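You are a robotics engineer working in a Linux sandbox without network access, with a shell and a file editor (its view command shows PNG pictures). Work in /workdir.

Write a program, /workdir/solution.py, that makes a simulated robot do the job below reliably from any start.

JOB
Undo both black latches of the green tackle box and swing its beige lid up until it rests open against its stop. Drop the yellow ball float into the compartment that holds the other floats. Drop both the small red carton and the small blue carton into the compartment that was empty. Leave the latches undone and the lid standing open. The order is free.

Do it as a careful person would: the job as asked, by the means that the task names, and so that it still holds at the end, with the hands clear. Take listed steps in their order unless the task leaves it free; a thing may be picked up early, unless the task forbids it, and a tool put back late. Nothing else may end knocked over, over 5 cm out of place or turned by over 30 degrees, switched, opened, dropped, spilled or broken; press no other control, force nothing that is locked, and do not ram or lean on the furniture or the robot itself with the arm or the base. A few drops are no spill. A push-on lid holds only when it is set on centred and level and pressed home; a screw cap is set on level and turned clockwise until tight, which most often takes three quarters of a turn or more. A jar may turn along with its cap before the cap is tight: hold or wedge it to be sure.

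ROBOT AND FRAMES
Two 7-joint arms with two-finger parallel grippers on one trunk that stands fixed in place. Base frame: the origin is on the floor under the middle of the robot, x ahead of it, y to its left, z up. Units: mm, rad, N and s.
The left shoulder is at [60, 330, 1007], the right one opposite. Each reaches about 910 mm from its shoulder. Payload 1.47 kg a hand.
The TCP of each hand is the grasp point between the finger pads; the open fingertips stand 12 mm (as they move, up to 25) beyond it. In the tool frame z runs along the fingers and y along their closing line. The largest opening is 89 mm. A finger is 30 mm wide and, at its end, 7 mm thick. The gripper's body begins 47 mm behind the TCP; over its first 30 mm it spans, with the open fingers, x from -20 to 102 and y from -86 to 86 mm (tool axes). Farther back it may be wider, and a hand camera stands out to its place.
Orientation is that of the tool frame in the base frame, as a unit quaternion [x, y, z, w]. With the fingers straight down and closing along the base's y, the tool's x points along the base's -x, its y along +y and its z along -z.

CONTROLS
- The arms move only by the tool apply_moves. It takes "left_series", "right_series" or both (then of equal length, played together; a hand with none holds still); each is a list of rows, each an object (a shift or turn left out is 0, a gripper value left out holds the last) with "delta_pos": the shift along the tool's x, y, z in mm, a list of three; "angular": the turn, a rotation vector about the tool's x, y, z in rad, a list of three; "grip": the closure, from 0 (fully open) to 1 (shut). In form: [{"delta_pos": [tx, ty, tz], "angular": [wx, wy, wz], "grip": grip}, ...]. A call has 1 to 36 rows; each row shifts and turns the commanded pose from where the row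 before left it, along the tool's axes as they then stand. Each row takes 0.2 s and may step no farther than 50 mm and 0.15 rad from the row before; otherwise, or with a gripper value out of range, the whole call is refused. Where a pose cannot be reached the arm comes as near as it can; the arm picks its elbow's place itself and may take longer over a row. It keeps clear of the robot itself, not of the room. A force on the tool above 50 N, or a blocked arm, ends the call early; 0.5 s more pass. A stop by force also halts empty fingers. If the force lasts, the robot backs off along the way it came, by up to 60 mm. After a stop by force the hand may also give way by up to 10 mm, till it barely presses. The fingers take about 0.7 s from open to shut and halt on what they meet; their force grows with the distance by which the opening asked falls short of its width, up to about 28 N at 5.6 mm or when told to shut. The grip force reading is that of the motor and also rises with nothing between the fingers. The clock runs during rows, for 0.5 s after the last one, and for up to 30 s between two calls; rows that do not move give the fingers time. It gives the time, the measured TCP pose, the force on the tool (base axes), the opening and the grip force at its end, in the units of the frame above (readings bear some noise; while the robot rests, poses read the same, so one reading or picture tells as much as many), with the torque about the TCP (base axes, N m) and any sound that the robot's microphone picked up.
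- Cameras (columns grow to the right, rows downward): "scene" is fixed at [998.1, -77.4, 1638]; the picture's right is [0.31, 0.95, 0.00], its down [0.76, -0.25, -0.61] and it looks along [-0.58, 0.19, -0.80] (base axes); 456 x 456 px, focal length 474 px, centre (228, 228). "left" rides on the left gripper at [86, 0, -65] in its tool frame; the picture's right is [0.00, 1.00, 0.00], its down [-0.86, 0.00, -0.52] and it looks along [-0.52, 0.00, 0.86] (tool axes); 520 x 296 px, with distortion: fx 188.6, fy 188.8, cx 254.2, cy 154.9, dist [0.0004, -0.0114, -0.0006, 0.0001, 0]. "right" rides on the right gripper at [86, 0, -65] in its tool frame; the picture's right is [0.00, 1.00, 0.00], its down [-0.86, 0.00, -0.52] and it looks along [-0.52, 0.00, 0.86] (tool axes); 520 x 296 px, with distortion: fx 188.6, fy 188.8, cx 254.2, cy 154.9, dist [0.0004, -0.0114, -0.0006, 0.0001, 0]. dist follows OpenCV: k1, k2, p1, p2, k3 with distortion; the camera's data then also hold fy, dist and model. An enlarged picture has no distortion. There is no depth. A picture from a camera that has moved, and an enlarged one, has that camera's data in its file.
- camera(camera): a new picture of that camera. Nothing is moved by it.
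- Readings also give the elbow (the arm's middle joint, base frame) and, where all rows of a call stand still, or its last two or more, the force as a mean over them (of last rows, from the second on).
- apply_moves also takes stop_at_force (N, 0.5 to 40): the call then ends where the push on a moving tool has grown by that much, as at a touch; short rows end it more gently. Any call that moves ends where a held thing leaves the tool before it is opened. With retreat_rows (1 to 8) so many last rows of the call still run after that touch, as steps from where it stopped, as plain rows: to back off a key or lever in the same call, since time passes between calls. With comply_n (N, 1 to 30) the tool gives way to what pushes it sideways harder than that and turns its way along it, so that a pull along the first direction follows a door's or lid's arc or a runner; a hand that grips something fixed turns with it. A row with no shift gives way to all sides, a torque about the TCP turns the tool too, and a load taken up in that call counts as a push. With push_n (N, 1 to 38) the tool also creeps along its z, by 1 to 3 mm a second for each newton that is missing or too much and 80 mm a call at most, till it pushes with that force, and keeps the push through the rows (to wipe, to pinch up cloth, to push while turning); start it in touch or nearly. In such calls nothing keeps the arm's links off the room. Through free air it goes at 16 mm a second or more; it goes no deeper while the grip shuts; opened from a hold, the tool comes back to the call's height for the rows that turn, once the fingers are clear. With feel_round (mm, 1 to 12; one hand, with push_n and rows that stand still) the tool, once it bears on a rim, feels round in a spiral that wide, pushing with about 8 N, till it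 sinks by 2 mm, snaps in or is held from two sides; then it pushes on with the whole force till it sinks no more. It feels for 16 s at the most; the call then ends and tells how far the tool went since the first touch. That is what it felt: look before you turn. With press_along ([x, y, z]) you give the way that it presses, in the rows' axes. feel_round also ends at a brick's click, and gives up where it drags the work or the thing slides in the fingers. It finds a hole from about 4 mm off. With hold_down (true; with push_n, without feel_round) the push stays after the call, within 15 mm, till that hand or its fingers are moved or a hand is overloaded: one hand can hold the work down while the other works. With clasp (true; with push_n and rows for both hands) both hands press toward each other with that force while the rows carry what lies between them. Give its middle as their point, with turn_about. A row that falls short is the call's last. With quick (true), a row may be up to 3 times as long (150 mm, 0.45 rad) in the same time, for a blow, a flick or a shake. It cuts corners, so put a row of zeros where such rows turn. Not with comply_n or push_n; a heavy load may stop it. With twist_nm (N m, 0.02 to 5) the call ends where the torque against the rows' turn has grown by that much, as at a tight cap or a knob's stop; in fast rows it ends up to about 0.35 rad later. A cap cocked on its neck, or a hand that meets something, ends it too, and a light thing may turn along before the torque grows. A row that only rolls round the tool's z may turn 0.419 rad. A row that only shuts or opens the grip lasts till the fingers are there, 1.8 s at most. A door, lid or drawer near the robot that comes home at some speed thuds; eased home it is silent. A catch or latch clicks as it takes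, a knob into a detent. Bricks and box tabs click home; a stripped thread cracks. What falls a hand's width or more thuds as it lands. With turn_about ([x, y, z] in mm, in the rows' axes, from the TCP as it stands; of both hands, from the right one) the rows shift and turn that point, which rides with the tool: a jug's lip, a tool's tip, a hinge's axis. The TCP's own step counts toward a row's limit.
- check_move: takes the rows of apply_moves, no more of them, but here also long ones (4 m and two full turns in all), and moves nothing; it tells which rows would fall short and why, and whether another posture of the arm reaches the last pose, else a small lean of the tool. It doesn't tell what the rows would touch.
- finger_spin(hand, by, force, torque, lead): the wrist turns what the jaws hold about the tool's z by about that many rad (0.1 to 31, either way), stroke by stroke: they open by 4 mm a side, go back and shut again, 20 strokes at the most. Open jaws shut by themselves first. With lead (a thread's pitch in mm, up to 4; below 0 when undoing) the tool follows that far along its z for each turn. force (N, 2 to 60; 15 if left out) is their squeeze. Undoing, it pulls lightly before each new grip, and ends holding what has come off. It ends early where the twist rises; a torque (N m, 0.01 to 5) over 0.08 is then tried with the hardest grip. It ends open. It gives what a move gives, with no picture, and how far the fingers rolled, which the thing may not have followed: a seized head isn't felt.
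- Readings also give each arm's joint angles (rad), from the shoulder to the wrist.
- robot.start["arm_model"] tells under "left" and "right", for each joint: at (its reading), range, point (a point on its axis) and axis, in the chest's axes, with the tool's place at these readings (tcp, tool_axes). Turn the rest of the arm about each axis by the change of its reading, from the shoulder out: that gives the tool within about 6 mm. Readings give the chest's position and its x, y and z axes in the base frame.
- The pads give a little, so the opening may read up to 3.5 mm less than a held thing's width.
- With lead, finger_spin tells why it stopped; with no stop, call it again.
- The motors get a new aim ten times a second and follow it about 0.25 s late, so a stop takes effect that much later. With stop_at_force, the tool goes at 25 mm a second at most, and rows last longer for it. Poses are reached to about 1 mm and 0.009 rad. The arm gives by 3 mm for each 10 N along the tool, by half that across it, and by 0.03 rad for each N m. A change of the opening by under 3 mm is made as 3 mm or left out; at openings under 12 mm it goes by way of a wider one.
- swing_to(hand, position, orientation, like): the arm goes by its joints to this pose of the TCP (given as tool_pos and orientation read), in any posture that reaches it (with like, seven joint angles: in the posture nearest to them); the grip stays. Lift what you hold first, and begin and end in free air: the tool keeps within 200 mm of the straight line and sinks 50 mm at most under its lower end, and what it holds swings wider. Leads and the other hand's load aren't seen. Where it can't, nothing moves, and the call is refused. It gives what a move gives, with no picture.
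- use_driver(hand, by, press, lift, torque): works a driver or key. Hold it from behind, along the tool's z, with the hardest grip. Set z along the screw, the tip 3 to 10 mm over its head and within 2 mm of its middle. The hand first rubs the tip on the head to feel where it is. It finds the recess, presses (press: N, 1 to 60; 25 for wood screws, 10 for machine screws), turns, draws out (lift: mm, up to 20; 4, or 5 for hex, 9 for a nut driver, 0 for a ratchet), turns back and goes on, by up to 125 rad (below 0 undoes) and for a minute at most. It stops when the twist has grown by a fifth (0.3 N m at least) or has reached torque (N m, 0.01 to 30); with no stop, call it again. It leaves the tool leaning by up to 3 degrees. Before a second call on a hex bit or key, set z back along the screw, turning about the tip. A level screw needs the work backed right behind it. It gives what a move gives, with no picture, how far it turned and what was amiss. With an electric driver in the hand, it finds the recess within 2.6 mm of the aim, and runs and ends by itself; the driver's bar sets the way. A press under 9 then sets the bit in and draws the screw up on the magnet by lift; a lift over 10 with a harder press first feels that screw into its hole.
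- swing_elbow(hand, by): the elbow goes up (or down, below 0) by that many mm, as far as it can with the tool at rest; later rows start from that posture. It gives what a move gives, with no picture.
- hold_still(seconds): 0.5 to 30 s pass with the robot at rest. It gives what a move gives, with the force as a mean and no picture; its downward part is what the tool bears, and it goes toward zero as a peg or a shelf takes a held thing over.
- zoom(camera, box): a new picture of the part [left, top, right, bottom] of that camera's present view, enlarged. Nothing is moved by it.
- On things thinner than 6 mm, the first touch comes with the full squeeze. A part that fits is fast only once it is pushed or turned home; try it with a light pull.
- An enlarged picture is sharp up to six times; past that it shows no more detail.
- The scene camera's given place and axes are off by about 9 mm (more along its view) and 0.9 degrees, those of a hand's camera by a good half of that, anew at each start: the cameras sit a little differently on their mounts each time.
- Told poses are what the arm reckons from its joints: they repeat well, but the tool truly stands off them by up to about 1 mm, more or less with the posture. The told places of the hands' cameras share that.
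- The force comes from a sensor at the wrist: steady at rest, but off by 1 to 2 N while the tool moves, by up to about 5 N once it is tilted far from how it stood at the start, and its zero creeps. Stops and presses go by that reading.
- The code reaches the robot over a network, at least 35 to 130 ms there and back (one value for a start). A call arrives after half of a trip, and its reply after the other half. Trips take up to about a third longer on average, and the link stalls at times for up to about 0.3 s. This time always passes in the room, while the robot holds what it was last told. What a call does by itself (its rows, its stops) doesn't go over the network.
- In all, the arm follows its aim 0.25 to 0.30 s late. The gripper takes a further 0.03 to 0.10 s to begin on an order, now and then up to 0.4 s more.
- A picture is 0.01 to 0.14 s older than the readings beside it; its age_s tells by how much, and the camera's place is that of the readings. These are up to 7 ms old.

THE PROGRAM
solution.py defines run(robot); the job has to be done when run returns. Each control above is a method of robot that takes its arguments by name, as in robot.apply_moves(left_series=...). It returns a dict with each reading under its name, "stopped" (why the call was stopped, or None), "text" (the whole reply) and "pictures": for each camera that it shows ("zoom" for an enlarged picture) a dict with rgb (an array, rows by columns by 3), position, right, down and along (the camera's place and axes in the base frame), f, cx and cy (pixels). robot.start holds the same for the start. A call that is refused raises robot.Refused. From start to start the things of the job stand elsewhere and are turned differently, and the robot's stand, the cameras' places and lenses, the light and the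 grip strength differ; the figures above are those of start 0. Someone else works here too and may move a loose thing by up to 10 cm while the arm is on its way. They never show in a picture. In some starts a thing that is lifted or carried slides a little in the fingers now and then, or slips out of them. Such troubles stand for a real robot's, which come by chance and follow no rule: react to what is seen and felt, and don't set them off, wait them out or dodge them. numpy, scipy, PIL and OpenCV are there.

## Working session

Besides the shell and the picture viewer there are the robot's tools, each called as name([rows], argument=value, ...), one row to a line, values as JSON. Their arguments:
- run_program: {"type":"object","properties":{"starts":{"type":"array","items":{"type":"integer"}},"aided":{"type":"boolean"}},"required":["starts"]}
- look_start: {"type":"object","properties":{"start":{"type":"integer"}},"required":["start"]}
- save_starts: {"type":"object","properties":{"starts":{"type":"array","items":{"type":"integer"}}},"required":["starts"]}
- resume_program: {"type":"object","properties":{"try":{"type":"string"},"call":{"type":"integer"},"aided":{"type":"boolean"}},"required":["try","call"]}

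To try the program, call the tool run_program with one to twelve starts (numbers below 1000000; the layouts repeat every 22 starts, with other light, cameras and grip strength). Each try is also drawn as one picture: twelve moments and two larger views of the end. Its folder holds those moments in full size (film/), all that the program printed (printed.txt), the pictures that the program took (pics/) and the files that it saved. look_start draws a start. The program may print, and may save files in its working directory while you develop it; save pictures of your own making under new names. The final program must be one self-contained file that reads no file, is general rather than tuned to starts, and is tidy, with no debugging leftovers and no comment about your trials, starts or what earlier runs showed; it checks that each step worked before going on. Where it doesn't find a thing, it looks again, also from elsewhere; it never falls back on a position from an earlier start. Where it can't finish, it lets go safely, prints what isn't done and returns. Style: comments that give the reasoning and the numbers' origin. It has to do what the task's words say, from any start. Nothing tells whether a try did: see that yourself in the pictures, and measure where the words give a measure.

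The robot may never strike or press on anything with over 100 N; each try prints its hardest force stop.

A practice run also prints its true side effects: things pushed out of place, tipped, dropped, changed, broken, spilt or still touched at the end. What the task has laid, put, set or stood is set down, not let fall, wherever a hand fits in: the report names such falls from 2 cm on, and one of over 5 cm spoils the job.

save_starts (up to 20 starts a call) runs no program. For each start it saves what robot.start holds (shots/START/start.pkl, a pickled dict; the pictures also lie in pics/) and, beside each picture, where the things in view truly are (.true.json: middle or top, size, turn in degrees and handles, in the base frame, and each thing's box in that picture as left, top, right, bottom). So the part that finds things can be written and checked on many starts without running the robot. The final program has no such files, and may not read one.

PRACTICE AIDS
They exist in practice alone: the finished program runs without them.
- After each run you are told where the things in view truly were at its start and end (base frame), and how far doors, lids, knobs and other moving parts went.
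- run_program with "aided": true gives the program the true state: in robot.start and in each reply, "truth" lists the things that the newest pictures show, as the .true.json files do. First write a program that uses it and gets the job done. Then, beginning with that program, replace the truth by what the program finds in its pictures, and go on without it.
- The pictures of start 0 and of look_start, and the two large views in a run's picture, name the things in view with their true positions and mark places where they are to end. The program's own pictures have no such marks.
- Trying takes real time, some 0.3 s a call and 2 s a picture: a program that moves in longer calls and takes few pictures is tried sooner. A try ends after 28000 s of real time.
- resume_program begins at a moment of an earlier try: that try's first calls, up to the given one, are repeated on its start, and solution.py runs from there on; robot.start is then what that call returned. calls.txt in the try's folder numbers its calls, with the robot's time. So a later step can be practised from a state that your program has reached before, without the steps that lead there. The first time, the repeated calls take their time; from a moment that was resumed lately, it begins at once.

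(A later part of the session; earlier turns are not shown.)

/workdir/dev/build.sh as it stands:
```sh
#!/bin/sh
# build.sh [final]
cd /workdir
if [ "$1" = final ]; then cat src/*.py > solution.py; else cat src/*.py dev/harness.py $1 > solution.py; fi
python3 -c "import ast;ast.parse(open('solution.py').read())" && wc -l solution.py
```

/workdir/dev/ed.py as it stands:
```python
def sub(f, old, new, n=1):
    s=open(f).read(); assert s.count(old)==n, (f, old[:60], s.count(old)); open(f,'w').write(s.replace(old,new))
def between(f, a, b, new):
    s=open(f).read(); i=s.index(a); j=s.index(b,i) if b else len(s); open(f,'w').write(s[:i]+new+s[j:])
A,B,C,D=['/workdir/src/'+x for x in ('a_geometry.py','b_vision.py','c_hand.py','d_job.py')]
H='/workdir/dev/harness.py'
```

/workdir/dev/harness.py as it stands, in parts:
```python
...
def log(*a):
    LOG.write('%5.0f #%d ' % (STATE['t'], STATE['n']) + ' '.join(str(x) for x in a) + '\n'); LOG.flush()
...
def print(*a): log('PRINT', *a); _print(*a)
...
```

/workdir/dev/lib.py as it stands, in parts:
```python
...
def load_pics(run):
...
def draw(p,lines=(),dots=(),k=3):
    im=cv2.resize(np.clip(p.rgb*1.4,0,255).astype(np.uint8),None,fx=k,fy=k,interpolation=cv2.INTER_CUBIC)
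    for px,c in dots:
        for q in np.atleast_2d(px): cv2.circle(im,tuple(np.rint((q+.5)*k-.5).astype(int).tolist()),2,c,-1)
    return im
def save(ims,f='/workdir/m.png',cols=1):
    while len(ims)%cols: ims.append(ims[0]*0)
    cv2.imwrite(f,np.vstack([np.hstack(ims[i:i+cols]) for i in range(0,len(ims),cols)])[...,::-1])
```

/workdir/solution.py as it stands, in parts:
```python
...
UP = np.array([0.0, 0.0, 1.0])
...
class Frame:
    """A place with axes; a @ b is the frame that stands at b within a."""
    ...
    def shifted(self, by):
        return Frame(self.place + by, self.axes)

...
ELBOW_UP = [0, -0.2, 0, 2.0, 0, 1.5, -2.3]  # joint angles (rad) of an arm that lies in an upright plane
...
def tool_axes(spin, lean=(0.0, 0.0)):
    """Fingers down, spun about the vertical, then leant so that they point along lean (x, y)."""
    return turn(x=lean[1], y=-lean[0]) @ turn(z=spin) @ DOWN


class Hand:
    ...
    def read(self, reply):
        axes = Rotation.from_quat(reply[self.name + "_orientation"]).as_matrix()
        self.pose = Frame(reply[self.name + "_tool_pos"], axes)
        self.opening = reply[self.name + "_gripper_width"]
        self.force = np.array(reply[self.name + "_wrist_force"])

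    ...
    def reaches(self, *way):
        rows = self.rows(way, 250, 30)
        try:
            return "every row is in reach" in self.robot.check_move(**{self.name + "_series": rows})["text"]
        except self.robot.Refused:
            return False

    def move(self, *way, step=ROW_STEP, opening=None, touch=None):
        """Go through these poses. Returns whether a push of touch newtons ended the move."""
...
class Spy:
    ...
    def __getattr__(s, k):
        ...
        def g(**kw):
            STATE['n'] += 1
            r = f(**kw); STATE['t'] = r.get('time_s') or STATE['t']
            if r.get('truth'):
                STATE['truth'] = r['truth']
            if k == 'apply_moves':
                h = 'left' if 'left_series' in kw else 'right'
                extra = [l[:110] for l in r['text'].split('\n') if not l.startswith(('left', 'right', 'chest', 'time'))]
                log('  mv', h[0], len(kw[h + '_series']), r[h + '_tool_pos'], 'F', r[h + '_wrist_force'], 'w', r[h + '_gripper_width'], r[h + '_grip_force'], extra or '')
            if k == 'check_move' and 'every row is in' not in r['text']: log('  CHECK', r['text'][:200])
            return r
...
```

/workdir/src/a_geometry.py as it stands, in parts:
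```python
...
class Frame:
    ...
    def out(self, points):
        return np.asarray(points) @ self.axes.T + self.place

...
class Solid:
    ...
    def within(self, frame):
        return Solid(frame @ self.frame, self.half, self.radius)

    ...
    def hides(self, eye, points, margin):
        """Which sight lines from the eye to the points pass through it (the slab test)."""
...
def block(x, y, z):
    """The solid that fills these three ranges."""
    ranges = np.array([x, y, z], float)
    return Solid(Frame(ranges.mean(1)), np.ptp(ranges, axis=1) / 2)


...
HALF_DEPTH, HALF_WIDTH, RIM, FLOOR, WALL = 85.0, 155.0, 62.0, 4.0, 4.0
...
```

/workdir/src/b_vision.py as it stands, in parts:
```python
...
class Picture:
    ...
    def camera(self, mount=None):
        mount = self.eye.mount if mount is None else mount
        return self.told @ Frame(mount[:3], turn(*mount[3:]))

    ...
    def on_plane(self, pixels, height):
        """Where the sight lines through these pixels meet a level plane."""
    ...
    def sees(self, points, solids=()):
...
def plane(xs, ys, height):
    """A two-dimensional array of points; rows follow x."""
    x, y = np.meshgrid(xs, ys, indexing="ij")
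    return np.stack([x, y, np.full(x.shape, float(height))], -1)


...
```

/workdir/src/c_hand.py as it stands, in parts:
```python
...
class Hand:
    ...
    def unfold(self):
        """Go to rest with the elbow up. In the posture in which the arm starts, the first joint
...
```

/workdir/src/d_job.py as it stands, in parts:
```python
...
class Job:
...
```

```bash
cd /workdir && grep -v "  mv\|  seen" runs/023_start5/log.txt | sed -n 14,50p | cut -c1-220
```

```text
  158 #91 BOX True [658.6  92.6 759.4] 1.2 lid 97.0 latch [80, 20] | true [95.0, 80.0, 80.0] hinge err [ 2.6 -1.7 -0.6]
  158 #91 >> push_lid
  167 #98 BOX True [663.1  92.  759.4] 1.6 lid 104.0 latch [80, 80] | true [104.0, 80.0, 80.0] hinge err [ 2.1  0.4 -0.6]
  167 #98 >> read_bays
  169 #101 BAY -102.0 0.000 []
  169 #101 BAY 0.0 0.366 ['err [-2.3 -0.9 -0.6] yaw 0 tilt 0', 'err [ 0.8 -1.  -0.6] yaw 0 tilt 0', 'err [-2.7 -1.1 -0.6] yaw 0 tilt 0']
  169 #101 BAY 102.0 0.141 []
  169 #101 >> stow
  176 #106 LOCATED yellow float [ 518.7 -266.4  774.4] 0.94 err [-0.3 -1.4 -0.6] yaw 0 tilt 0 bay None
  176 #108 LANDING (array([  4. , -28. ,  19.9]), array([  8. ,   0.2, -88.7]))
  176 #108 GRASP right [ 518.7 -266.4  789.1] [  0.   0. -90.] 30.0 48 1
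  176 #108 >> pick
  182 #111 PRE 0.94 1.3 err [ 0.4 -0.3 -0.6] yaw 0 tilt 0
  185 #114 PRE 0.89 1.1 err [ 0.4  0.9 -0.6] yaw 0 tilt 0
  187 #115 >> put
  189 #117 LOAD 0.88 [ 0.8  0.  -1.3] apart 1.6 err [-1.1  0.3  0.1] yaw 0 tilt 0
  189 #118   CHECK right hand would fall short: row 2, 3 (row 2: joint 1 at its end (1 is at the shoulder); short by 37.0 mm and 0.017 rad; another posture of the arm reaches the last pose)
  189 #119   CHECK right hand would fall short: row 2, 3 (row 2: joint 1 at its end (1 is at the shoulder); short by 39.0 mm and 0.017 rad; another posture of the arm reaches the last pose)
  189 #120   CHECK right hand would fall short: row 2, 3 (row 2: joint 1 at its end (1 is at the shoulder); short by 16.0 mm and 0.017 rad; another posture of the arm reaches the last pose)
  189 #121   CHECK right hand would fall short: row 2, 3 (row 2: joint 1 at its end (1 is at the shoulder); short by 13.0 mm and 0.017 rad; another posture of the arm reaches the last pose)
  189 #121 LANDING None
  189 #121 >> take_back
  198 #124 >> release
  200 #126 PRINT trying the yellow float again, since it could not be set down in the box
  203 #129 LOCATED yellow float [ 519.7 -265.7  774.4] 0.94 err [-0.3 -1.7 -0.6] yaw 0 tilt 0 bay None
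  203 #131 LANDING (array([  4. , -28. ,  19.9]), array([  8. ,   0.2, -88.7]))
  203 #131 GRASP right [ 519.7 -265.7  789.1] [  0.   0. -90.] 30.0 48 1
  203 #131 >> pick
  210 #134 PRE 0.94 1.2 err [ 0.9 -1.2 -0.6] yaw 0 tilt 0
  213 #137 PRE 0.89 2.3 err [ 0.5  1.  -0.6] yaw 0 tilt 0
  215 #138 >> put
  216 #140 LOAD 0.87 [ 0.4  0.  -0.7] apart 0.8 err [-0.6 -0.6 -0.9] yaw 0 tilt 1
  216 #141   CHECK right hand would fall short: row 2, 3 (row 2: joint 1 at its end (1 is at the shoulder); short by 37.0 mm and 0.017 rad; another posture of the arm reaches the last pose)
  216 #142   CHECK right hand would fall short: row 2, 3 (row 2: joint 1 at its end (1 is at the shoulder); short by 16.0 mm and 0.017 rad; another posture of the arm reaches the last pose)
  216 #143   CHECK right hand would fall short: row 2, 3 (row 2: joint 1 at its end (1 is at the shoulder); short by 40.0 mm and 0.017 rad; another posture of the arm reaches the last pose)
  216 #144   CHECK right hand would fall short: row 2, 3 (row 2: joint 1 at its end (1 is at the shoulder); short by 13.0 mm and 0.017 rad; another posture of the arm reaches the last pose)
  216 #144 LANDING None
```

```bash
cd /workdir && sed -n 100,122p runs/023_start5/calls.txt | cut -c1-200; ls runs/023_start5; cat runs/023_start*/log.txt | grep "  CHECK" | sed -E 's/.*\(row [0-9]+: //; s/short by.*rad//' | sort | uniq -c; python3 -c "
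import pickle,numpy as np
np.set_printoptions(precision=2,suppress=True,linewidth=200)
s=pickle.load(open('shots/5/start.pkl','rb'))
m=s['arm_model']['right']
for k,v in m.items(): print(k,np.array(v))
"
```

```text
100 168.7 s apply_moves
101 168.7 s camera
102 170.4 s check_move
103 172.8 s apply_moves
104 173.2 s check_move
105 175.6 s apply_moves
106 175.7 s camera
107 176.2 s check_move
108 178.7 s check_move
109 178.9 s check_move
110 181.7 s apply_moves
111 181.8 s camera
112 182.9 s apply_moves
113 185.4 s apply_moves
114 185.5 s camera
115 186.9 s apply_moves
116 189.0 s apply_moves
117 189.1 s camera
118 192.1 s check_move
119 192.2 s check_move
120 192.3 s check_move
121 192.5 s check_move
122 192.7 s check_move
calls.txt
film
film.png
log.txt
pics
pics.pkl
printed.txt
solution.py
    227 joint 1 at its end (1 is at the shoulder); ; another posture of the arm reaches the last pose)
at [ 0.79 -0.17 -0.16  1.42 -0.03  1.89 -2.52]
range [[-3.05  3.05]
 [-2.02  2.06]
 [-3.05  3.05]
 [-0.05  3.16]
 [-3.05  3.05]
 [-1.66  3.11]
 [-3.05  3.05]]
point [[  60.  -330.     0. ]
 [  60.  -330.     0. ]
 [  24.6 -365.5  288.7]
 [  66.5 -335.1  297.6]
 [ 311.8 -161.1  478.8]
 [ 311.8 -161.1  478.8]
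 [ 373.5 -116.8  381.8]]
axis [[ 0.    0.    1.  ]
 [-0.71  0.71  0.  ]
 [-0.12 -0.12  0.99]
 [-0.59  0.81  0.03]
 [ 0.77  0.55  0.31]
 [-0.58  0.81 -0.  ]
 [ 0.   -0.   -1.  ]]
slides [False False False False False False False]
tcp [ 373.5 -116.9  232. ]
tool_axes [[-1. -0. -0.]
 [-0.  1. -0.]
 [ 0. -0. -1.]]
```

```bash
cd /workdir && python3 - <<'E'
exec(open('dev/ed.py').read())
sub(H,"r[h + '_grip_force'], extra or '')","r[h + '_grip_force'], 'q', np.array(r[h + '_joint angles']), 'elb', np.array(r[h + '_elbow']).round(), extra or '')")
E
cat > dev/e_post.py <<'E'
def run(robot):
    np.set_printoptions(precision=2, suppress=True, linewidth=200)
    r = robot.hold_still(seconds=0.5)
    show = lambda t, r: print(t, np.array(r['right_joint angles']), np.array(r['right_elbow']).round(), r['right_tool_pos'], r['text'][-150:] if t == 'x' else '')
    show('now', r)
    h = Hand.__new__(Hand); h.robot = robot; h.name = 'right'; h.side = -1; h.read(r); h.aim = h.pose
    goal = Frame((668, 64, 795), tool_axes(-88.7, (8, 0.2)))
    def chk():
        rows = h.rows([goal.shifted(82 * UP), goal], 250, 30)
        print('   ', robot.check_move(right_series=rows)['text'][:130])
    chk()
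    for by in (60, 100, -60, -100):
        r = robot.swing_elbow(hand='right', by=by); show(str(by), r); h.read(r); h.aim = h.pose; chk()
    r = robot.swing_to(hand='right', position=h.pose.place.tolist(), like=ELBOW_UP, orientation=Rotation.from_matrix(h.pose.axes).as_quat().tolist())
    show('swing', r); h.read(r); h.aim = h.pose; chk()
E
cat src/*.py dev/e_post.py > solution.py
```

```text
(no output)
```

resume_program(try="023_start5", call=117, aided=true)

```text
start 5: the program ran to its end; ended at 199 s after 12 calls; force stops 0; side effects: float is still touched; picture: runs/024_start5/film.png
truly, at the start (base frame, mm): left tackle box latch middle [561.0, 195.0, 823.0], turned to -0.0 degrees (shut 0.0, open 80.0); right tackle box latch middle [561.0, 5.0, 823.0], turned to -0.0 degrees (shut 0.0, open 80.0); tackle box lid middle [649.0, 100.0, 827.0], turned to -0.0 degrees (shut 0.0, open 104.0); fishing float middle [519.0, -265.0, 778.0], turned -127.0 degrees; carton of swivels middle [683.0, -183.0, 770.0], turned -128.0 degrees; carton of snaps middle [682.0, 403.0, 770.0], turned 14.0 degrees
truly, at the end (base frame, mm): left tackle box latch middle [551.0, 186.0, 807.0], turned to 80.0 degrees (shut 0.0, open 80.0); right tackle box latch middle [554.0, -4.0, 807.0], turned to 80.0 degrees (shut 0.0, open 80.0); tackle box lid middle [774.0, 95.0, 907.0], turned to 104.0 degrees (shut 0.0, open 104.0); fishing float middle [521.0, -265.0, 867.0], turned -126.0 degrees; tackle box float compartment top [661.0, 92.0, 764.0], turned -89.0 degrees; carton of swivels middle [683.0, -183.0, 770.0], turned -128.0 degrees; tackle box flasher compartment top [663.0, -10.0, 764.0], turned -89.0 degrees; carton of snaps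 middle [682.0, 403.0, 770.0], turned 14.0 degrees; marker cap middle [825.0, -196.0, 780.0], turned -169.0 degrees; marker pen middle [816.0, -144.0, 779.0], turned -169.0 degrees; fishing float middle [611.0, 75.0, 782.0], turned -27.0 degrees; teak board middle [900.0, -265.0, 766.0], turned -90.0 degrees; tackle box middle [661.0, 93.0, 791.0], turned -89.0 degrees; fishing float middle [661.0, 98.0, 782.0], turned -90.0 degrees; marked disc middle [900.0, -350.0, 773.0], turned -90.0 degrees; small lead sinker middle [597.0, 201.0, 770.0], turned -91.0 degrees
truly, parts that move: left tackle box latch turns from 0 (shut) to 80 (open) degrees: -0 at the start, -0 to 80 on the way, 80 at the end; right tackle box latch turns from 0 (shut) to 80 (open) degrees: -0 at the start, -0 to 80 on the way, 80 at the end; tackle box lid turns from 0 (shut) to 104 (open) degrees: -0 at the start, -0 to 104 on the way, 104 at the end
now [ 2.   -1.36 -1.37  2.09 -1.29  1.64 -0.6 ] [ 224. -568. 1077.] [520.0, -266.0, 876.7] 
    right hand would fall short: row 2, 3 (row 2: joint 1 at its end (1 is at the shoulder); short by 44.0 mm and 0.017 rad; another p
60 [ 1.96 -1.15 -1.45  2.1  -1.16  1.46 -0.66] [ 209. -556. 1132.] [520.0, -265.6, 877.0] 
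    right hand would fall short: row 2, 3 (row 2: joint 1 at its end (1 is at the shoulder); short by 44.0 mm and 0.017 rad; another p
100 [ 1.93 -0.7  -1.63  2.15 -0.8   1.1  -0.86] [ 177. -490. 1229.] [520.0, -265.5, 876.9] 
    right hand would fall short: row 2, 3 (row 2: joint 1 at its end (1 is at the shoulder); short by 44.0 mm and 0.017 rad; another p
-60 [ 1.94 -0.97 -1.53  2.12 -1.03  1.31 -0.72] [ 195. -535. 1175.] [520.1, -265.5, 877.1] 
    right hand would fall short: row 2, 3 (row 2: joint 1 at its end (1 is at the shoulder); short by 44.0 mm and 0.017 rad; another p
-100 [ 2.   -1.37 -1.36  2.09 -1.29  1.65 -0.6 ] [ 225. -568. 1077.] [520.1, -265.5, 877.1] 
    right hand would fall short: row 2, 3 (row 2: joint 1 at its end (1 is at the shoulder); short by 44.0 mm and 0.017 rad; another p
swing [ 0.7   0.12 -0.57  2.2   0.08  0.85 -1.49] [ 138. -301. 1293.] [520.2, -265.6, 877.2] 
    every row is in reach
```

```bash
cd /workdir
cat > dev/e_post.py <<'E'
def run(robot):
    np.set_printoptions(precision=2, suppress=True, linewidth=200)
    for name in ('left', 'right'):
        h = Hand(robot, name)
        print(name, np.array(robot.start[name + '_joint angles']))
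        r = robot.swing_to(hand=name, position=h.rest.place.tolist(), like=[-1.0, 0.7, 1.2, 2.0, -0.6, 1.4, -2.0], orientation=Rotation.from_matrix(h.rest.axes).as_quat().tolist())
        print('  ', r['time_s'], np.array(r[name + '_joint angles']), r[name + '_elbow'], r[name + '_tool_pos'])
        h.read(r); h.aim = h.pose
        for p, spin, lean in (((520, 266 * h.side, 876), 90, (0, 0)), ((400, 200 * h.side, 1100), 0, (0, 0)), ((668, -64 * h.side, 960), 88, (8, 0)), ((450, 450 * h.side, 900), 180, (0, 0)), ((400, 330 * h.side, 1107), 25, (0, -22 * h.side))):
            g = Frame(p, tool_axes(spin * h.side, lean))
            ok = h.reaches(g)
            if ok: h.move(g)
            r = robot.hold_still(seconds=0.5)
            print('  ', p, ok, np.array(r[name + '_joint angles']), np.array(r[name + '_elbow']).round())
E
cat src/*.py dev/e_post.py > solution.py
```

```text
(no output)
```

run_program(starts=[5], aided=true)

```text
start 5: the program ran to its end; ended at 57 s after 32 calls; force stops 0; side effects: none; picture: runs/025_start5/film.png
truly, at the start (base frame, mm): left tackle box latch middle [561.0, 195.0, 823.0], turned to -0.0 degrees (shut 0.0, open 80.0); right tackle box latch middle [561.0, 5.0, 823.0], turned to -0.0 degrees (shut 0.0, open 80.0); tackle box lid middle [649.0, 100.0, 827.0], turned to -0.0 degrees (shut 0.0, open 104.0); fishing float middle [519.0, -265.0, 778.0], turned -127.0 degrees; carton of swivels middle [683.0, -183.0, 770.0], turned -128.0 degrees; carton of snaps middle [682.0, 403.0, 770.0], turned 14.0 degrees
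truly, at the end (base frame, mm): left tackle box latch middle [561.0, 195.0, 823.0], turned to -0.0 degrees (shut 0.0, open 80.0); right tackle box latch middle [561.0, 5.0, 823.0], turned to -0.0 degrees (shut 0.0, open 80.0); tackle box lid middle [649.0, 100.0, 827.0], turned to -0.0 degrees (shut 0.0, open 104.0); fishing float middle [519.0, -265.0, 778.0], turned -127.0 degrees; carton of swivels middle [683.0, -183.0, 770.0], turned -128.0 degrees; carton of snaps middle [682.0, 403.0, 770.0], turned 14.0 degrees
truly, parts that move: left tackle box latch turns from 0 (shut) to 80 (open) degrees: -0 at the start, -0 to -0 on the way, -0 at the end; right tackle box latch turns from 0 (shut) to 80 (open) degrees: -0 at the start, -0 to -0 on the way, -0 at the end; tackle box lid turns from 0 (shut) to 104 (open) degrees: -0 at the start, -0 to -0 on the way, -0 at the end
left [ 1.29 -0.39 -0.53  1.59 -0.2   1.88 -2.4 ]
   4.4 [-1.92  0.99  2.26  2.08 -0.38  1.59 -2.2 ] [21.1, 558.1, 1195.1] [400.3, 330.1, 1106.9]
   (520, 266, 876) True [-1.03  0.26  1.2   2.19 -0.32  0.88 -1.2 ] [ 151.  385. 1285.]
   (400, 200, 1100) True [-1.57  0.67  2.32  2.   -0.47  1.63 -2.31] [  99.  483. 1259.]
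   (668, -64, 960) True [-2.39 -1.18  2.21  0.37  0.79  1.61 -1.15] [ 295.  167. 1090.]
   (450, 450, 900) True [-1.75 -0.58  1.34  2.33  0.66  1.07 -0.81] [ 137.  190. 1258.]
   (400, 330, 1107) True [-0.53 -0.42  0.2   2.07  0.45  1.63 -3.06] [   2.  283. 1295.]
right [ 0.79 -0.17 -0.16  1.42 -0.03  1.89 -2.52]
   31.7 [-1.92  0.99  2.26  2.08 -0.37  1.59 -2.21] [19.8, -555.9, 1196.0] [400.3, -330.2, 1107.1]
   (520, -266, 876) True [-1.02  0.26  1.19  2.19 -0.33  0.88 -1.19] [ 151. -385. 1285.]
   (400, -200, 1100) True [-0.47 -0.5   0.63  2.02  0.28  1.54 -3.05] [ -17. -256. 1285.]
   (668, 64, 960) True [ 0.45  1.07  0.58  0.53 -0.6   1.51 -0.88] [ 298. -183. 1110.]
   (450, -450, 900) True [-0.6  -0.13  0.29  2.38  0.05  0.88 -0.33] [  79. -324. 1304.]
   (400, -330, 1107) True [-0.19 -0.42 -0.05  2.08  0.35  1.58 -2.96] [ -12. -319. 1296.]
```

```bash
cd /workdir && cat > dev/e_stop.py <<'E'

_tb = Job.take_back
def _stop(self, *a):
    _tb(self, *a); raise SystemExit
Job.take_back = _stop
E
dev/build.sh dev/e_stop.py
```

```text
1565 solution.py
```

run_program(starts=[5], aided=true)

```text
start 5: the program ran to its end; ended at 202 s after 126 calls; force stops 0; side effects: none; picture: runs/026_start5/film.png
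truly, at the start (base frame, mm): left tackle box latch middle [561.0, 195.0, 823.0], turned to -0.0 degrees (shut 0.0, open 80.0); right tackle box latch middle [561.0, 5.0, 823.0], turned to -0.0 degrees (shut 0.0, open 80.0); tackle box lid middle [649.0, 100.0, 827.0], turned to -0.0 degrees (shut 0.0, open 104.0); fishing float middle [519.0, -265.0, 778.0], turned -127.0 degrees; carton of swivels middle [683.0, -183.0, 770.0], turned -128.0 degrees; carton of snaps middle [682.0, 403.0, 770.0], turned 14.0 degrees
truly, at the end (base frame, mm): left tackle box latch middle [549.0, 186.0, 807.0], turned to 80.0 degrees (shut 0.0, open 80.0); right tackle box latch middle [554.0, -4.0, 807.0], turned to 80.0 degrees (shut 0.0, open 80.0); tackle box lid middle [772.0, 96.0, 907.0], turned to 104.0 degrees (shut 0.0, open 104.0); fishing float middle [520.0, -265.0, 778.0], turned -126.0 degrees; tackle box float compartment top [660.0, 93.0, 764.0], turned -89.0 degrees; carton of swivels middle [683.0, -183.0, 770.0], turned -128.0 degrees; tackle box flasher compartment top [662.0, -9.0, 764.0], turned -89.0 degrees; carton of snaps middle [682.0, 403.0, 770.0], turned 14.0 degrees; marker cap middle [825.0, -196.0, 780.0], turned -169.0 degrees; marker pen middle [816.0, -144.0, 779.0], turned -169.0 degrees; fishing float middle [610.0, 75.0, 782.0], turned -27.0 degrees; teak board middle [900.0, -265.0, 766.0], turned -90.0 degrees; tackle box middle [660.0, 94.0, 791.0], turned -89.0 degrees; marked disc middle [900.0, -350.0, 773.0], turned -90.0 degrees; fishing float middle [660.0, 98.0, 782.0], turned -90.0 degrees; small lead sinker middle [595.0, 201.0, 770.0], turned -91.0 degrees
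truly, parts that move: left tackle box latch turns from 0 (shut) to 80 (open) degrees: -0 at the start, -0 to 80 on the way, 80 at the end; right tackle box latch turns from 0 (shut) to 80 (open) degrees: -0 at the start, -0 to 80 on the way, 80 at the end; tackle box lid turns from 0 (shut) to 104 (open) degrees: -0 at the start, -0 to 104 on the way, 104 at the end
^^
  File "solution.py", line 1474, in run
    job.do()
    ~~~~~~^^
  File "solution.py", line 1434, in do
    self.stow(thing)
    ~~~~~~~~~^^^^^^^
  File "solution.py", line 1515, in g
    r = f(*a, **k)
  File "solution.py", line 1297, in stow
    self.put(hand, thing, grasp)
    ~~~~~~~~^^^^^^^^^^^^^^^^^^^^
  File "solution.py", line 1515, in g
    r = f(*a, **k)
  File "solution.py", line 1363, in put
    self.take_back(hand, grasp)
    ~~~~~~~~~~~~~~^^^^^^^^^^^^^
  File "solution.py", line 1564, in _stop
    _tb(self, *a); raise SystemExit
                   ^^^^^^^^^^^^^^^^
SystemExit
```

```bash
cd /workdir && d=$(ls -d runs/026*); grep "mv r\|>>" $d/log.txt | sed -E 's/F \[[^]]*\] w [0-9.-]+ [0-9.-]+ //; s/ +/ /g' | cut -c1-110 | head -70
```

```text
 27 #15 mv r 10 [524.0, 88.9, 1037.0] q [ 0.9 0.3 -0. 1.6 -0.4 1. -2.1] elb [ 146. -232. 1275.] 
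 32 #18 mv r 16 [638.1, -19.4, 1065.1] q [ 0.3 0.6 -0.1 1. 0.7 1.5 -1.6] elb [ 267. -264. 1210.] 
 37 #21 mv r 20 [476.1, 92.9, 1040.2] q [ 1.2 0.1 -0.2 1.9 -0.8 0.8 1.2] elb [ 102. -260. 1293.] 
 55 #24 mv r 25 [400.4, -329.9, 1107.0] q [ 1.4 -1.2 -0.9 2.1 -0.5 1.7 -2. ] elb [ 58. -590. 1152.] 
 58 #27 >> undo_latch
 67 #31 mv r 25 [674.3, 138.2, 900.3] q [ 3.1 -1.1 -2.1 1.3 -0.8 0.6 1.2] elb [ 340. -307. 1104.] 
 69 #32 mv r 1 [674.2, 139.6, 863.8] q [ 3.1 -1.2 -2.1 1.3 -0.8 0.6 1.2] elb [ 347. -306. 1084.] 
 70 #33 mv r 1 [674.6, 139.4, 852.5] q [ 3.1 -1.2 -2.1 1.3 -0.8 0.5 1.2] elb [ 348. -305. 1079.] ['stopped in 
 72 #34 mv r 6 [675.9, 140.4, 851.7] q [ 3.1 -1.3 -2.1 1.3 -0.9 0.5 1.2] elb [ 349. -307. 1075.] 
 75 #37 >> pull_latch
 89 #48 mv r 2 [675.8, 140.1, 893.3] q [ 3. -1.2 -2. 1.3 -0.9 0.6 1.2] elb [ 346. -309. 1088.] 
 95 #50 mv r 25 [400.9, -331.1, 1106.1] q [ 1.7 -1.5 -0.8 2. -0.8 2. -1.8] elb [ 140. -610. 1067.] 
 96 #53 >> undo_latch
 112 #60 mv r 9 [566.8, 14.8, 1006.6] q [ 2.7 -1.2 -1.3 1.6 -1.3 1.5 -1.9] elb [ 322. -397. 1131.] 
 112 #61 >> pull_latch
 114 #63 mv r 3 [602.1, 2.8, 886.2] q [ 2.8 -1.2 -1.6 1.6 -1.5 1.5 -1.9] elb [ 339. -373. 1102.] 
 115 #64 mv r 1 [602.4, 3.2, 863.6] q [ 2.8 -1.3 -1.6 1.6 -1.5 1.4 -1.9] elb [ 341. -374. 1094.] 
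 116 #65 mv r 1 [601.8, 3.6, 858.2] q [ 2.8 -1.3 -1.6 1.6 -1.5 1.4 -1.9] elb [ 342. -375. 1092.] ['stopped in 
 119 #66 mv r 14 [550.8, 2.9, 859.5] q [ 2.7 -1.2 -1.6 1.8 -1.5 1.4 -1.7] elb [ 334. -394. 1105.] 
 121 #67 mv r 6 [535.5, 3.1, 844.3] q [ 2.7 -1.2 -1.6 1.9 -1.5 1.4 -1.7] elb [ 333. -399. 1103.] 
 122 #68 mv r 2 [535.1, 2.8, 902.4] q [ 2.7 -1.2 -1.5 1.8 -1.4 1.5 -1.7] elb [ 326. -398. 1122.] 
 124 #70 mv r 3 [569.6, 14.6, 1007.3] q [ 2.7 -1.2 -1.4 1.6 -1.3 1.5 -1.9] elb [ 320. -395. 1136.] 
 133 #76 mv r 2 [570.9, 59.7, 1007.6] q [ 2.9 -1.1 -1.4 1.5 -1.3 1.5 -1.9] elb [ 327. -356. 1136.] 
 133 #77 >> raise_lid
 136 #79 mv r 10 [400.3, -329.4, 1107.0] q [ 1.7 -1.5 -0.8 2. -0.8 1.9 -1.8] elb [ 137. -611. 1070.] 
 161 #91 >> push_lid
 170 #98 >> read_bays
 172 #101 >> stow
 179 #105 mv r 5 [515.8, -271.8, 934.9] q [ 2. -1.4 -1.2 2.1 -1.3 1.8 -1.9] elb [ 223. -571. 1071.] 
 179 #108 >> pick
 185 #110 mv r 11 [519.6, -266.6, 849.5] q [ 2. -1.4 -1.4 2.1 -1.3 1.6 -0.6] elb [ 223. -571. 1071.] 
 186 #112 mv r 1 [520.1, -267.3, 834.4] q [ 2. -1.4 -1.5 2.1 -1.4 1.6 -0.6] elb [ 224. -572. 1062.] 
 189 #113 mv r 2 [519.9, -267.2, 789.1] q [ 2. -1.4 -1.6 2.1 -1.5 1.5 -0.6] elb [ 226. -575. 1044.] 
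 190 #115 mv r 1 [520.0, -267.3, 789.4] q [ 2. -1.4 -1.6 2.1 -1.5 1.5 -0.6] elb [ 226. -575. 1044.] 
 190 #115 >> put
 192 #116 mv r 4 [520.2, -268.0, 876.8] q [ 2. -1.4 -1.4 2.1 -1.3 1.6 -0.6] elb [ 222. -569. 1080.] 
 192 #121 >> take_back
 196 #123 mv r 1 [520.3, -267.7, 876.9] q [ 2. -1.4 -1.4 2.1 -1.3 1.6 -0.6] elb [ 223. -568. 1080.] 
 200 #124 mv r 2 [520.7, -268.0, 789.4] q [ 2. -1.4 -1.6 2.1 -1.5 1.5 -0.6] elb [ 225. -574. 1045.] 
 200 #124 >> release
 201 #125 mv r 1 [520.6, -268.0, 789.4] q [ 2. -1.4 -1.6 2.1 -1.5 1.5 -0.6] elb [ 225. -575. 1045.] 
 202 #126 mv r 4 [520.1, -267.9, 870.6] q [ 2. -1.4 -1.4 2.1 -1.3 1.6 -0.6] elb [ 223. -570. 1076.] 
```

```bash
cd /workdir
awk '$1>=268 && $1<=300' runs/023_start7/log.txt | grep -v "  seen\|  CHECK" | cut -c1-190
```

```text
  271 #190   mv r 13 [690.4, -67.2, 935.0] F [-0.6, 0.0, 0.3] w 88.7 0.1 
  271 #191 LOCATED blue carton [696.  -65.  773.7] 0.94 err [ 0.  -0.  -0.3] yaw 0 tilt 0 bay -102.0
  271 #191 >> stow
  275 #193   mv r 10 [400.5, -331.8, 1106.6] F [-0.6, 0.3, 0.0] w 88.7 0.0 
  278 #195   mv l 9 [713.5, 323.6, 929.2] F [0.1, 0.4, 0.1] w 88.7 0.1 
  278 #196 LOCATED red carton [717.8 316.6 769.7] 0.96 err [-0.2  0.6 -0.3] yaw -0 tilt 0 bay None
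  278 #198 LANDING (array([-24., -94.,  19.]), array([ -0. ,  -8. , 104.7]))
  278 #198 GRASP left [717.8 316.6 787.4] [ 0.   0.  62.8] 36.0 54 1
  278 #198 >> pick
  280 #200   mv l 6 [718.5, 315.4, 846.5] F [0.6, 0.7, 0.1] w 53.6 0.1 
  280 #201 PRE 0.95 1.8 err [-1.6 -0.1 -0.3] yaw 0 tilt 0
  281 #202   mv l 1 [717.0, 314.8, 831.9] F [0.7, 0.4, -0.3] w 53.9 0.0 
  284 #203   mv l 2 [717.5, 314.4, 786.7] F [0.8, 0.8, 0.1] w 53.6 0.0 
  284 #204 PRE 0.97 0.8 err [-2.2 -0.  -0.3] yaw 0 tilt 0
  285 #205   mv l 1 [717.3, 314.1, 786.6] F [0.3, 0.6, 0.3] w 36.0 6.7 
  285 #205 >> put
  286 #206   mv l 4 [717.4, 314.2, 874.5] F [0.6, 0.6, 0.0] w 32.8 0.1 
  286 #206 >> release
  287 #207   mv l 1 [717.0, 314.6, 873.6] F [0.6, 0.6, -0.2] w 43.5 0.1 
  288 #208   mv l 1 [717.0, 314.6, 873.5] F [0.6, 0.8, -0.3] w 43.5 0.1 
  288 #208 PRINT trying the red carton again, since it is no longer between the fingers
  290 #210   mv l 6 [712.4, 316.2, 929.4] F [0.6, 0.6, -0.3] w 88.4 0.0 
  290 #211 LOCATED red carton [721.8 314.1 769.7] 0.96 err [ 0.8  2.1 -0.3] yaw -1 tilt 0 bay None
  290 #213 LANDING (array([-24., -94.,  19.]), array([ -0. ,  -8. , 104.7]))
  290 #213 GRASP left [721.8 314.1 787.4] [ 0.   0.  68.3] 36.0 54 1
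  290 #213 >> pick
  293 #215   mv l 7 [722.2, 312.9, 847.1] F [0.2, 0.5, 0.0] w 54.5 0.1 
  293 #216 PRE 0.96 3.1 err [-1.3  0.1 -0.3] yaw -1 tilt 0
  295 #217   mv l 1 [720.2, 310.4, 831.4] F [0.2, 0.7, 0.1] w 54.5 0.0 
  298 #218   mv l 2 [720.1, 310.0, 786.4] F [0.4, 0.8, 0.2] w 54.5 0.0 
  298 #219 PRE 0.97 0.4 err [-1.5 -0.1 -0.3] yaw -0 tilt 0
  300 #220   mv l 1 [720.2, 310.1, 787.6] F [0.5, 0.5, 0.1] w 35.7 4.7 
  300 #220 >> put
```

```bash
cd /workdir && cat dev/lib.py; cat dev/t_reg.py | head -60
```

```text
import pickle, glob, numpy as np
src=''.join(open(f).read() for f in sorted(glob.glob('/workdir/src/*.py')))
exec(src)
np.set_printoptions(precision=2, suppress=True, linewidth=200)
def load_pics(run):
    out=[]
    for d in pickle.load(open(f'/workdir/runs/{run}/pics.pkl','rb')):
        eye=Eye.__new__(Eye); eye.white=d['white']; eye.mount=d['mount']; eye.doubt=3.0
        pl,ax=d['told']
        data=dict(rgb=d['rgb'],position=pl,right=ax[:,0],down=ax[:,1],along=ax[:,2],f=d['focal'][0],fy=d['focal'][1],cx=d['centre'][0]+.5,cy=d['centre'][1]+.5,dist=d['dist'])
        pose=Frame(*d['pose'])
        p=Picture(data,eye,[s.within(pose) for s in finger_solids(d['opening'])])
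        p.n=d['n']; p.d=d; p.pose=pose
        if d['box']:
            b=Box(Frame(d['box'][0],d['box'][1])); b.lid=d['box'][2]; b.latches=d['box'][3]; p.box=b
        else: p.box=None
        p.T={t['name']:t for t in d['truth']}
        out.append(p)
    return out
def true_box(p):
    """true frame from the latches/lid truth"""
    L=p.T
    t=L.get('tackle box')
    if t: return level(t['centre'][0],t['centre'][1],760,t['yaw']+90)
def draw(p,lines=(),dots=(),k=3):
    im=cv2.resize(np.clip(p.rgb*1.4,0,255).astype(np.uint8),None,fx=k,fy=k,interpolation=cv2.INTER_CUBIC)
    for px,c in dots:
        for q in np.atleast_2d(px): cv2.circle(im,tuple(np.rint((q+.5)*k-.5).astype(int).tolist()),2,c,-1)
    return im
def save(ims,f='/workdir/m.png',cols=1):
    while len(ims)%cols: ims.append(ims[0]*0)
    cv2.imwrite(f,np.vstack([np.hstack(ims[i:i+cols]) for i in range(0,len(ims),cols)])[...,::-1])
"""offline regression on stored pictures: t_reg.py RUNNO..."""
exec(open('/workdir/dev/lib.py').read())
import sys,re,os
from multiprocessing import Pool
NAMES = {'yellow float': 'fishing float', 'blue carton': 'carton of swivels', 'red carton': 'carton of snaps'}
def one(d):
    run=os.path.basename(d); L=open(d+'/log.txt').read().split('\n'); out=[]
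    P={p.n:p for p in load_pics(run)}
    things={t.name:t for t in [Thing("yellow float", yellow, BALL), Thing("blue carton", carton_blue, CARTON),Thing("red carton", carton_red, CARTON)]}
    cur=None
    for l in L:
        if '#' not in l[:8]: continue
        n=int(l.split()[1][1:]); p=P.get(n)
        if 'LOCATED' in l: cur=things[' '.join(l.split()[3:5])]
        if p is None: continue
        if ' BOX ' in l or 'BOXCHECK' in l:
            lid=p.T.get('tackle box lid')
            if not lid: continue
            op=lid['now']>45; f=fit_box([p],p.box.frame,op); g=fit_box([p],p.box.frame,not op)
            out.append(('box%d'%op if ' BOX ' in l else 'watch',run,n,f and np.abs((f.out(HINGE)-lid['pivot'])[:2]).max(),g is not None))
        if ' BAY 0.0' in l:
            fl,_=bay_contents(p,p.box,0.0); tr=[t for t in p.d['truth'] if t['name']=='fishing float']
            for s in fl: out.append(('bay',run,n,min(np.linalg.norm((s.frame.place-t['centre'])[:2]) for t in tr),len(fl)))
        if 'LOCATED' in l or ' PRE ' in l or ' LOAD ' in l:
            tr=[t for t in p.d['truth'] if t['name']==NAMES[cur.name]]
            if not tr: continue
            if ' LOAD ' in l:
                t=min(tr,key=lambda t:np.linalg.norm(p.pose.place-t['centre']))
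                a=turn(z=t['yaw']) if t['tilt']<3 or cur.shapes is BALL else None
                if a is None: continue
                c=np.array(t['centre'])-(3*p.pose.axes[:,2]*-1 if cur.shapes is BALL else 0)
                load=cur.shapes[0].within(Frame(c,a)).within(p.pose.inverse())
                s,m=fit_load(p,cur,p.pose,load); out.append(('load',run,n,apart(s,load),m))
            else:
                ss=sightings(p,cur,p.box)
                if not ss: out.append(('loc',run,n,None,0)); continue
                m,s=ss[0]; e=min(np.linalg.norm((s.frame.place-t['centre'])[:2]) for t in tr)
                out.append(('loc',run,n,e,m))
    return out
ds=sorted(sum((glob.glob(f'/workdir/runs/{a}_*') for a in sys.argv[1:]),[]))
R=sum(Pool(2).map(one,ds),[])
for k in ('box0','box1','watch','loc','load','bay'):
    r=[x for x in R if x[0]==k]; e=[x[3] for x in r if x[3] is not None]
    if not r: continue
    print(k,len(r),'none',len(r)-len(e),'err',np.percentile(e,[50,90,100]),'x',np.percentile([float(x[4]) for x in r],[0,10,50,100]))
    for x in r:
        if x[3] is None or x[3]>4.5 or (k in('loc','load') and x[4]<0.86): print('    ',x[1:3],x[3] and round(x[3],1),round(float(x[4]),2))
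```

```bash
cd /workdir && cat > dev/t_moved.py <<'E'
exec(open('/workdir/dev/lib.py').read())
import sys,os,time
def misfit(picture, box):
    rows, columns = picture.rgb.shape[:2]
    pixels = plane(np.arange(rows), np.arange(columns), 0)[..., 1::-1]
    clear = picture.sees(picture.on_plane(pixels, box.frame.place[2]))
    return clear
def best_shift(picture, box):
    # sight lines to the rim's plane
    xs, ys = np.arange(-250, 251, 3.), np.arange(-320, 321, 3.)
    points = box.frame.out(plane(xs, ys, RIM))
    votes = picture.votes(points, green)
    eye = picture.camera().place
    below = eye + (points - eye) * 10
    body = block((-HALF_DEPTH, HALF_DEPTH), (-HALF_WIDTH, HALF_WIDTH), (0, RIM)).within(box.frame)
    sc = {}
    for s in product(range(-24, 25, 12), repeat=2):
        sc[s] = votes[body.hides(eye - (*s, 0), below - (*s, 0), 0)].sum() * 9
    b = max(sc, key=sc.get)
    return b, sc[b] - sc[0, 0]
rng = np.random.default_rng(0); out = {}; ims=[]
for d in sorted(sum((glob.glob(f'/workdir/runs/{a}_*') for a in sys.argv[1:]), [])):
    run = os.path.basename(d); L = open(d + '/log.txt').read().split('\n')
    P = {p.n: p for p in load_pics(run)}
    for l in L:
        if 'BOXCHECK' in l:
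            n = int(l.split()[1][1:])
            for kind, p in (('far', P[n]), ('own', P[n - 1])):
                if kind == 'own' and len(ims) < 6: ims.append(draw(p, k=1))
                f = p.box.frame
                for m in (0, 10, 20, 40, 100):
                    a = rng.uniform(0, 6.3); p.box.frame = f.shifted(m * np.array([np.cos(a), np.sin(a), 0]))
                    out.setdefault((kind, m), []).append(best_shift(p, p.box)[1])
                p.box.frame = f
for k, v in sorted(out.items()): print(k, len(v), np.percentile(v, [0, 10, 50, 90, 100]).round())
save(ims, cols=2)
E
time python3 dev/t_moved.py 022 023
```

```text
('far', 0) 36 [   0.    0.  279. 1534. 3924.]
('far', 10) 36 [   0.    4. 2084. 4658. 8568.]
('far', 20) 36 [   72.  1966.  5954.  8402. 11250.]
('far', 40) 36 [ 4986.  6381. 10022. 15030. 20493.]
('far', 100) 36 [  369.  4252.  9837. 16083. 16974.]
('own', 0) 36 [ 0.  0.  0.  0. 45.]
('own', 10) 36 [   0.   18.  927. 2930. 3798.]
('own', 20) 36 [   0. 1080. 3640. 5634. 6822.]
('own', 40) 36 [ 1296.  2556.  6705.  9558. 10359.]
('own', 100) 36 [ 747. 1998. 5368. 8109. 9945.]
real	1m10.613s
user	1m8.741s
sys	0m0.687s
```

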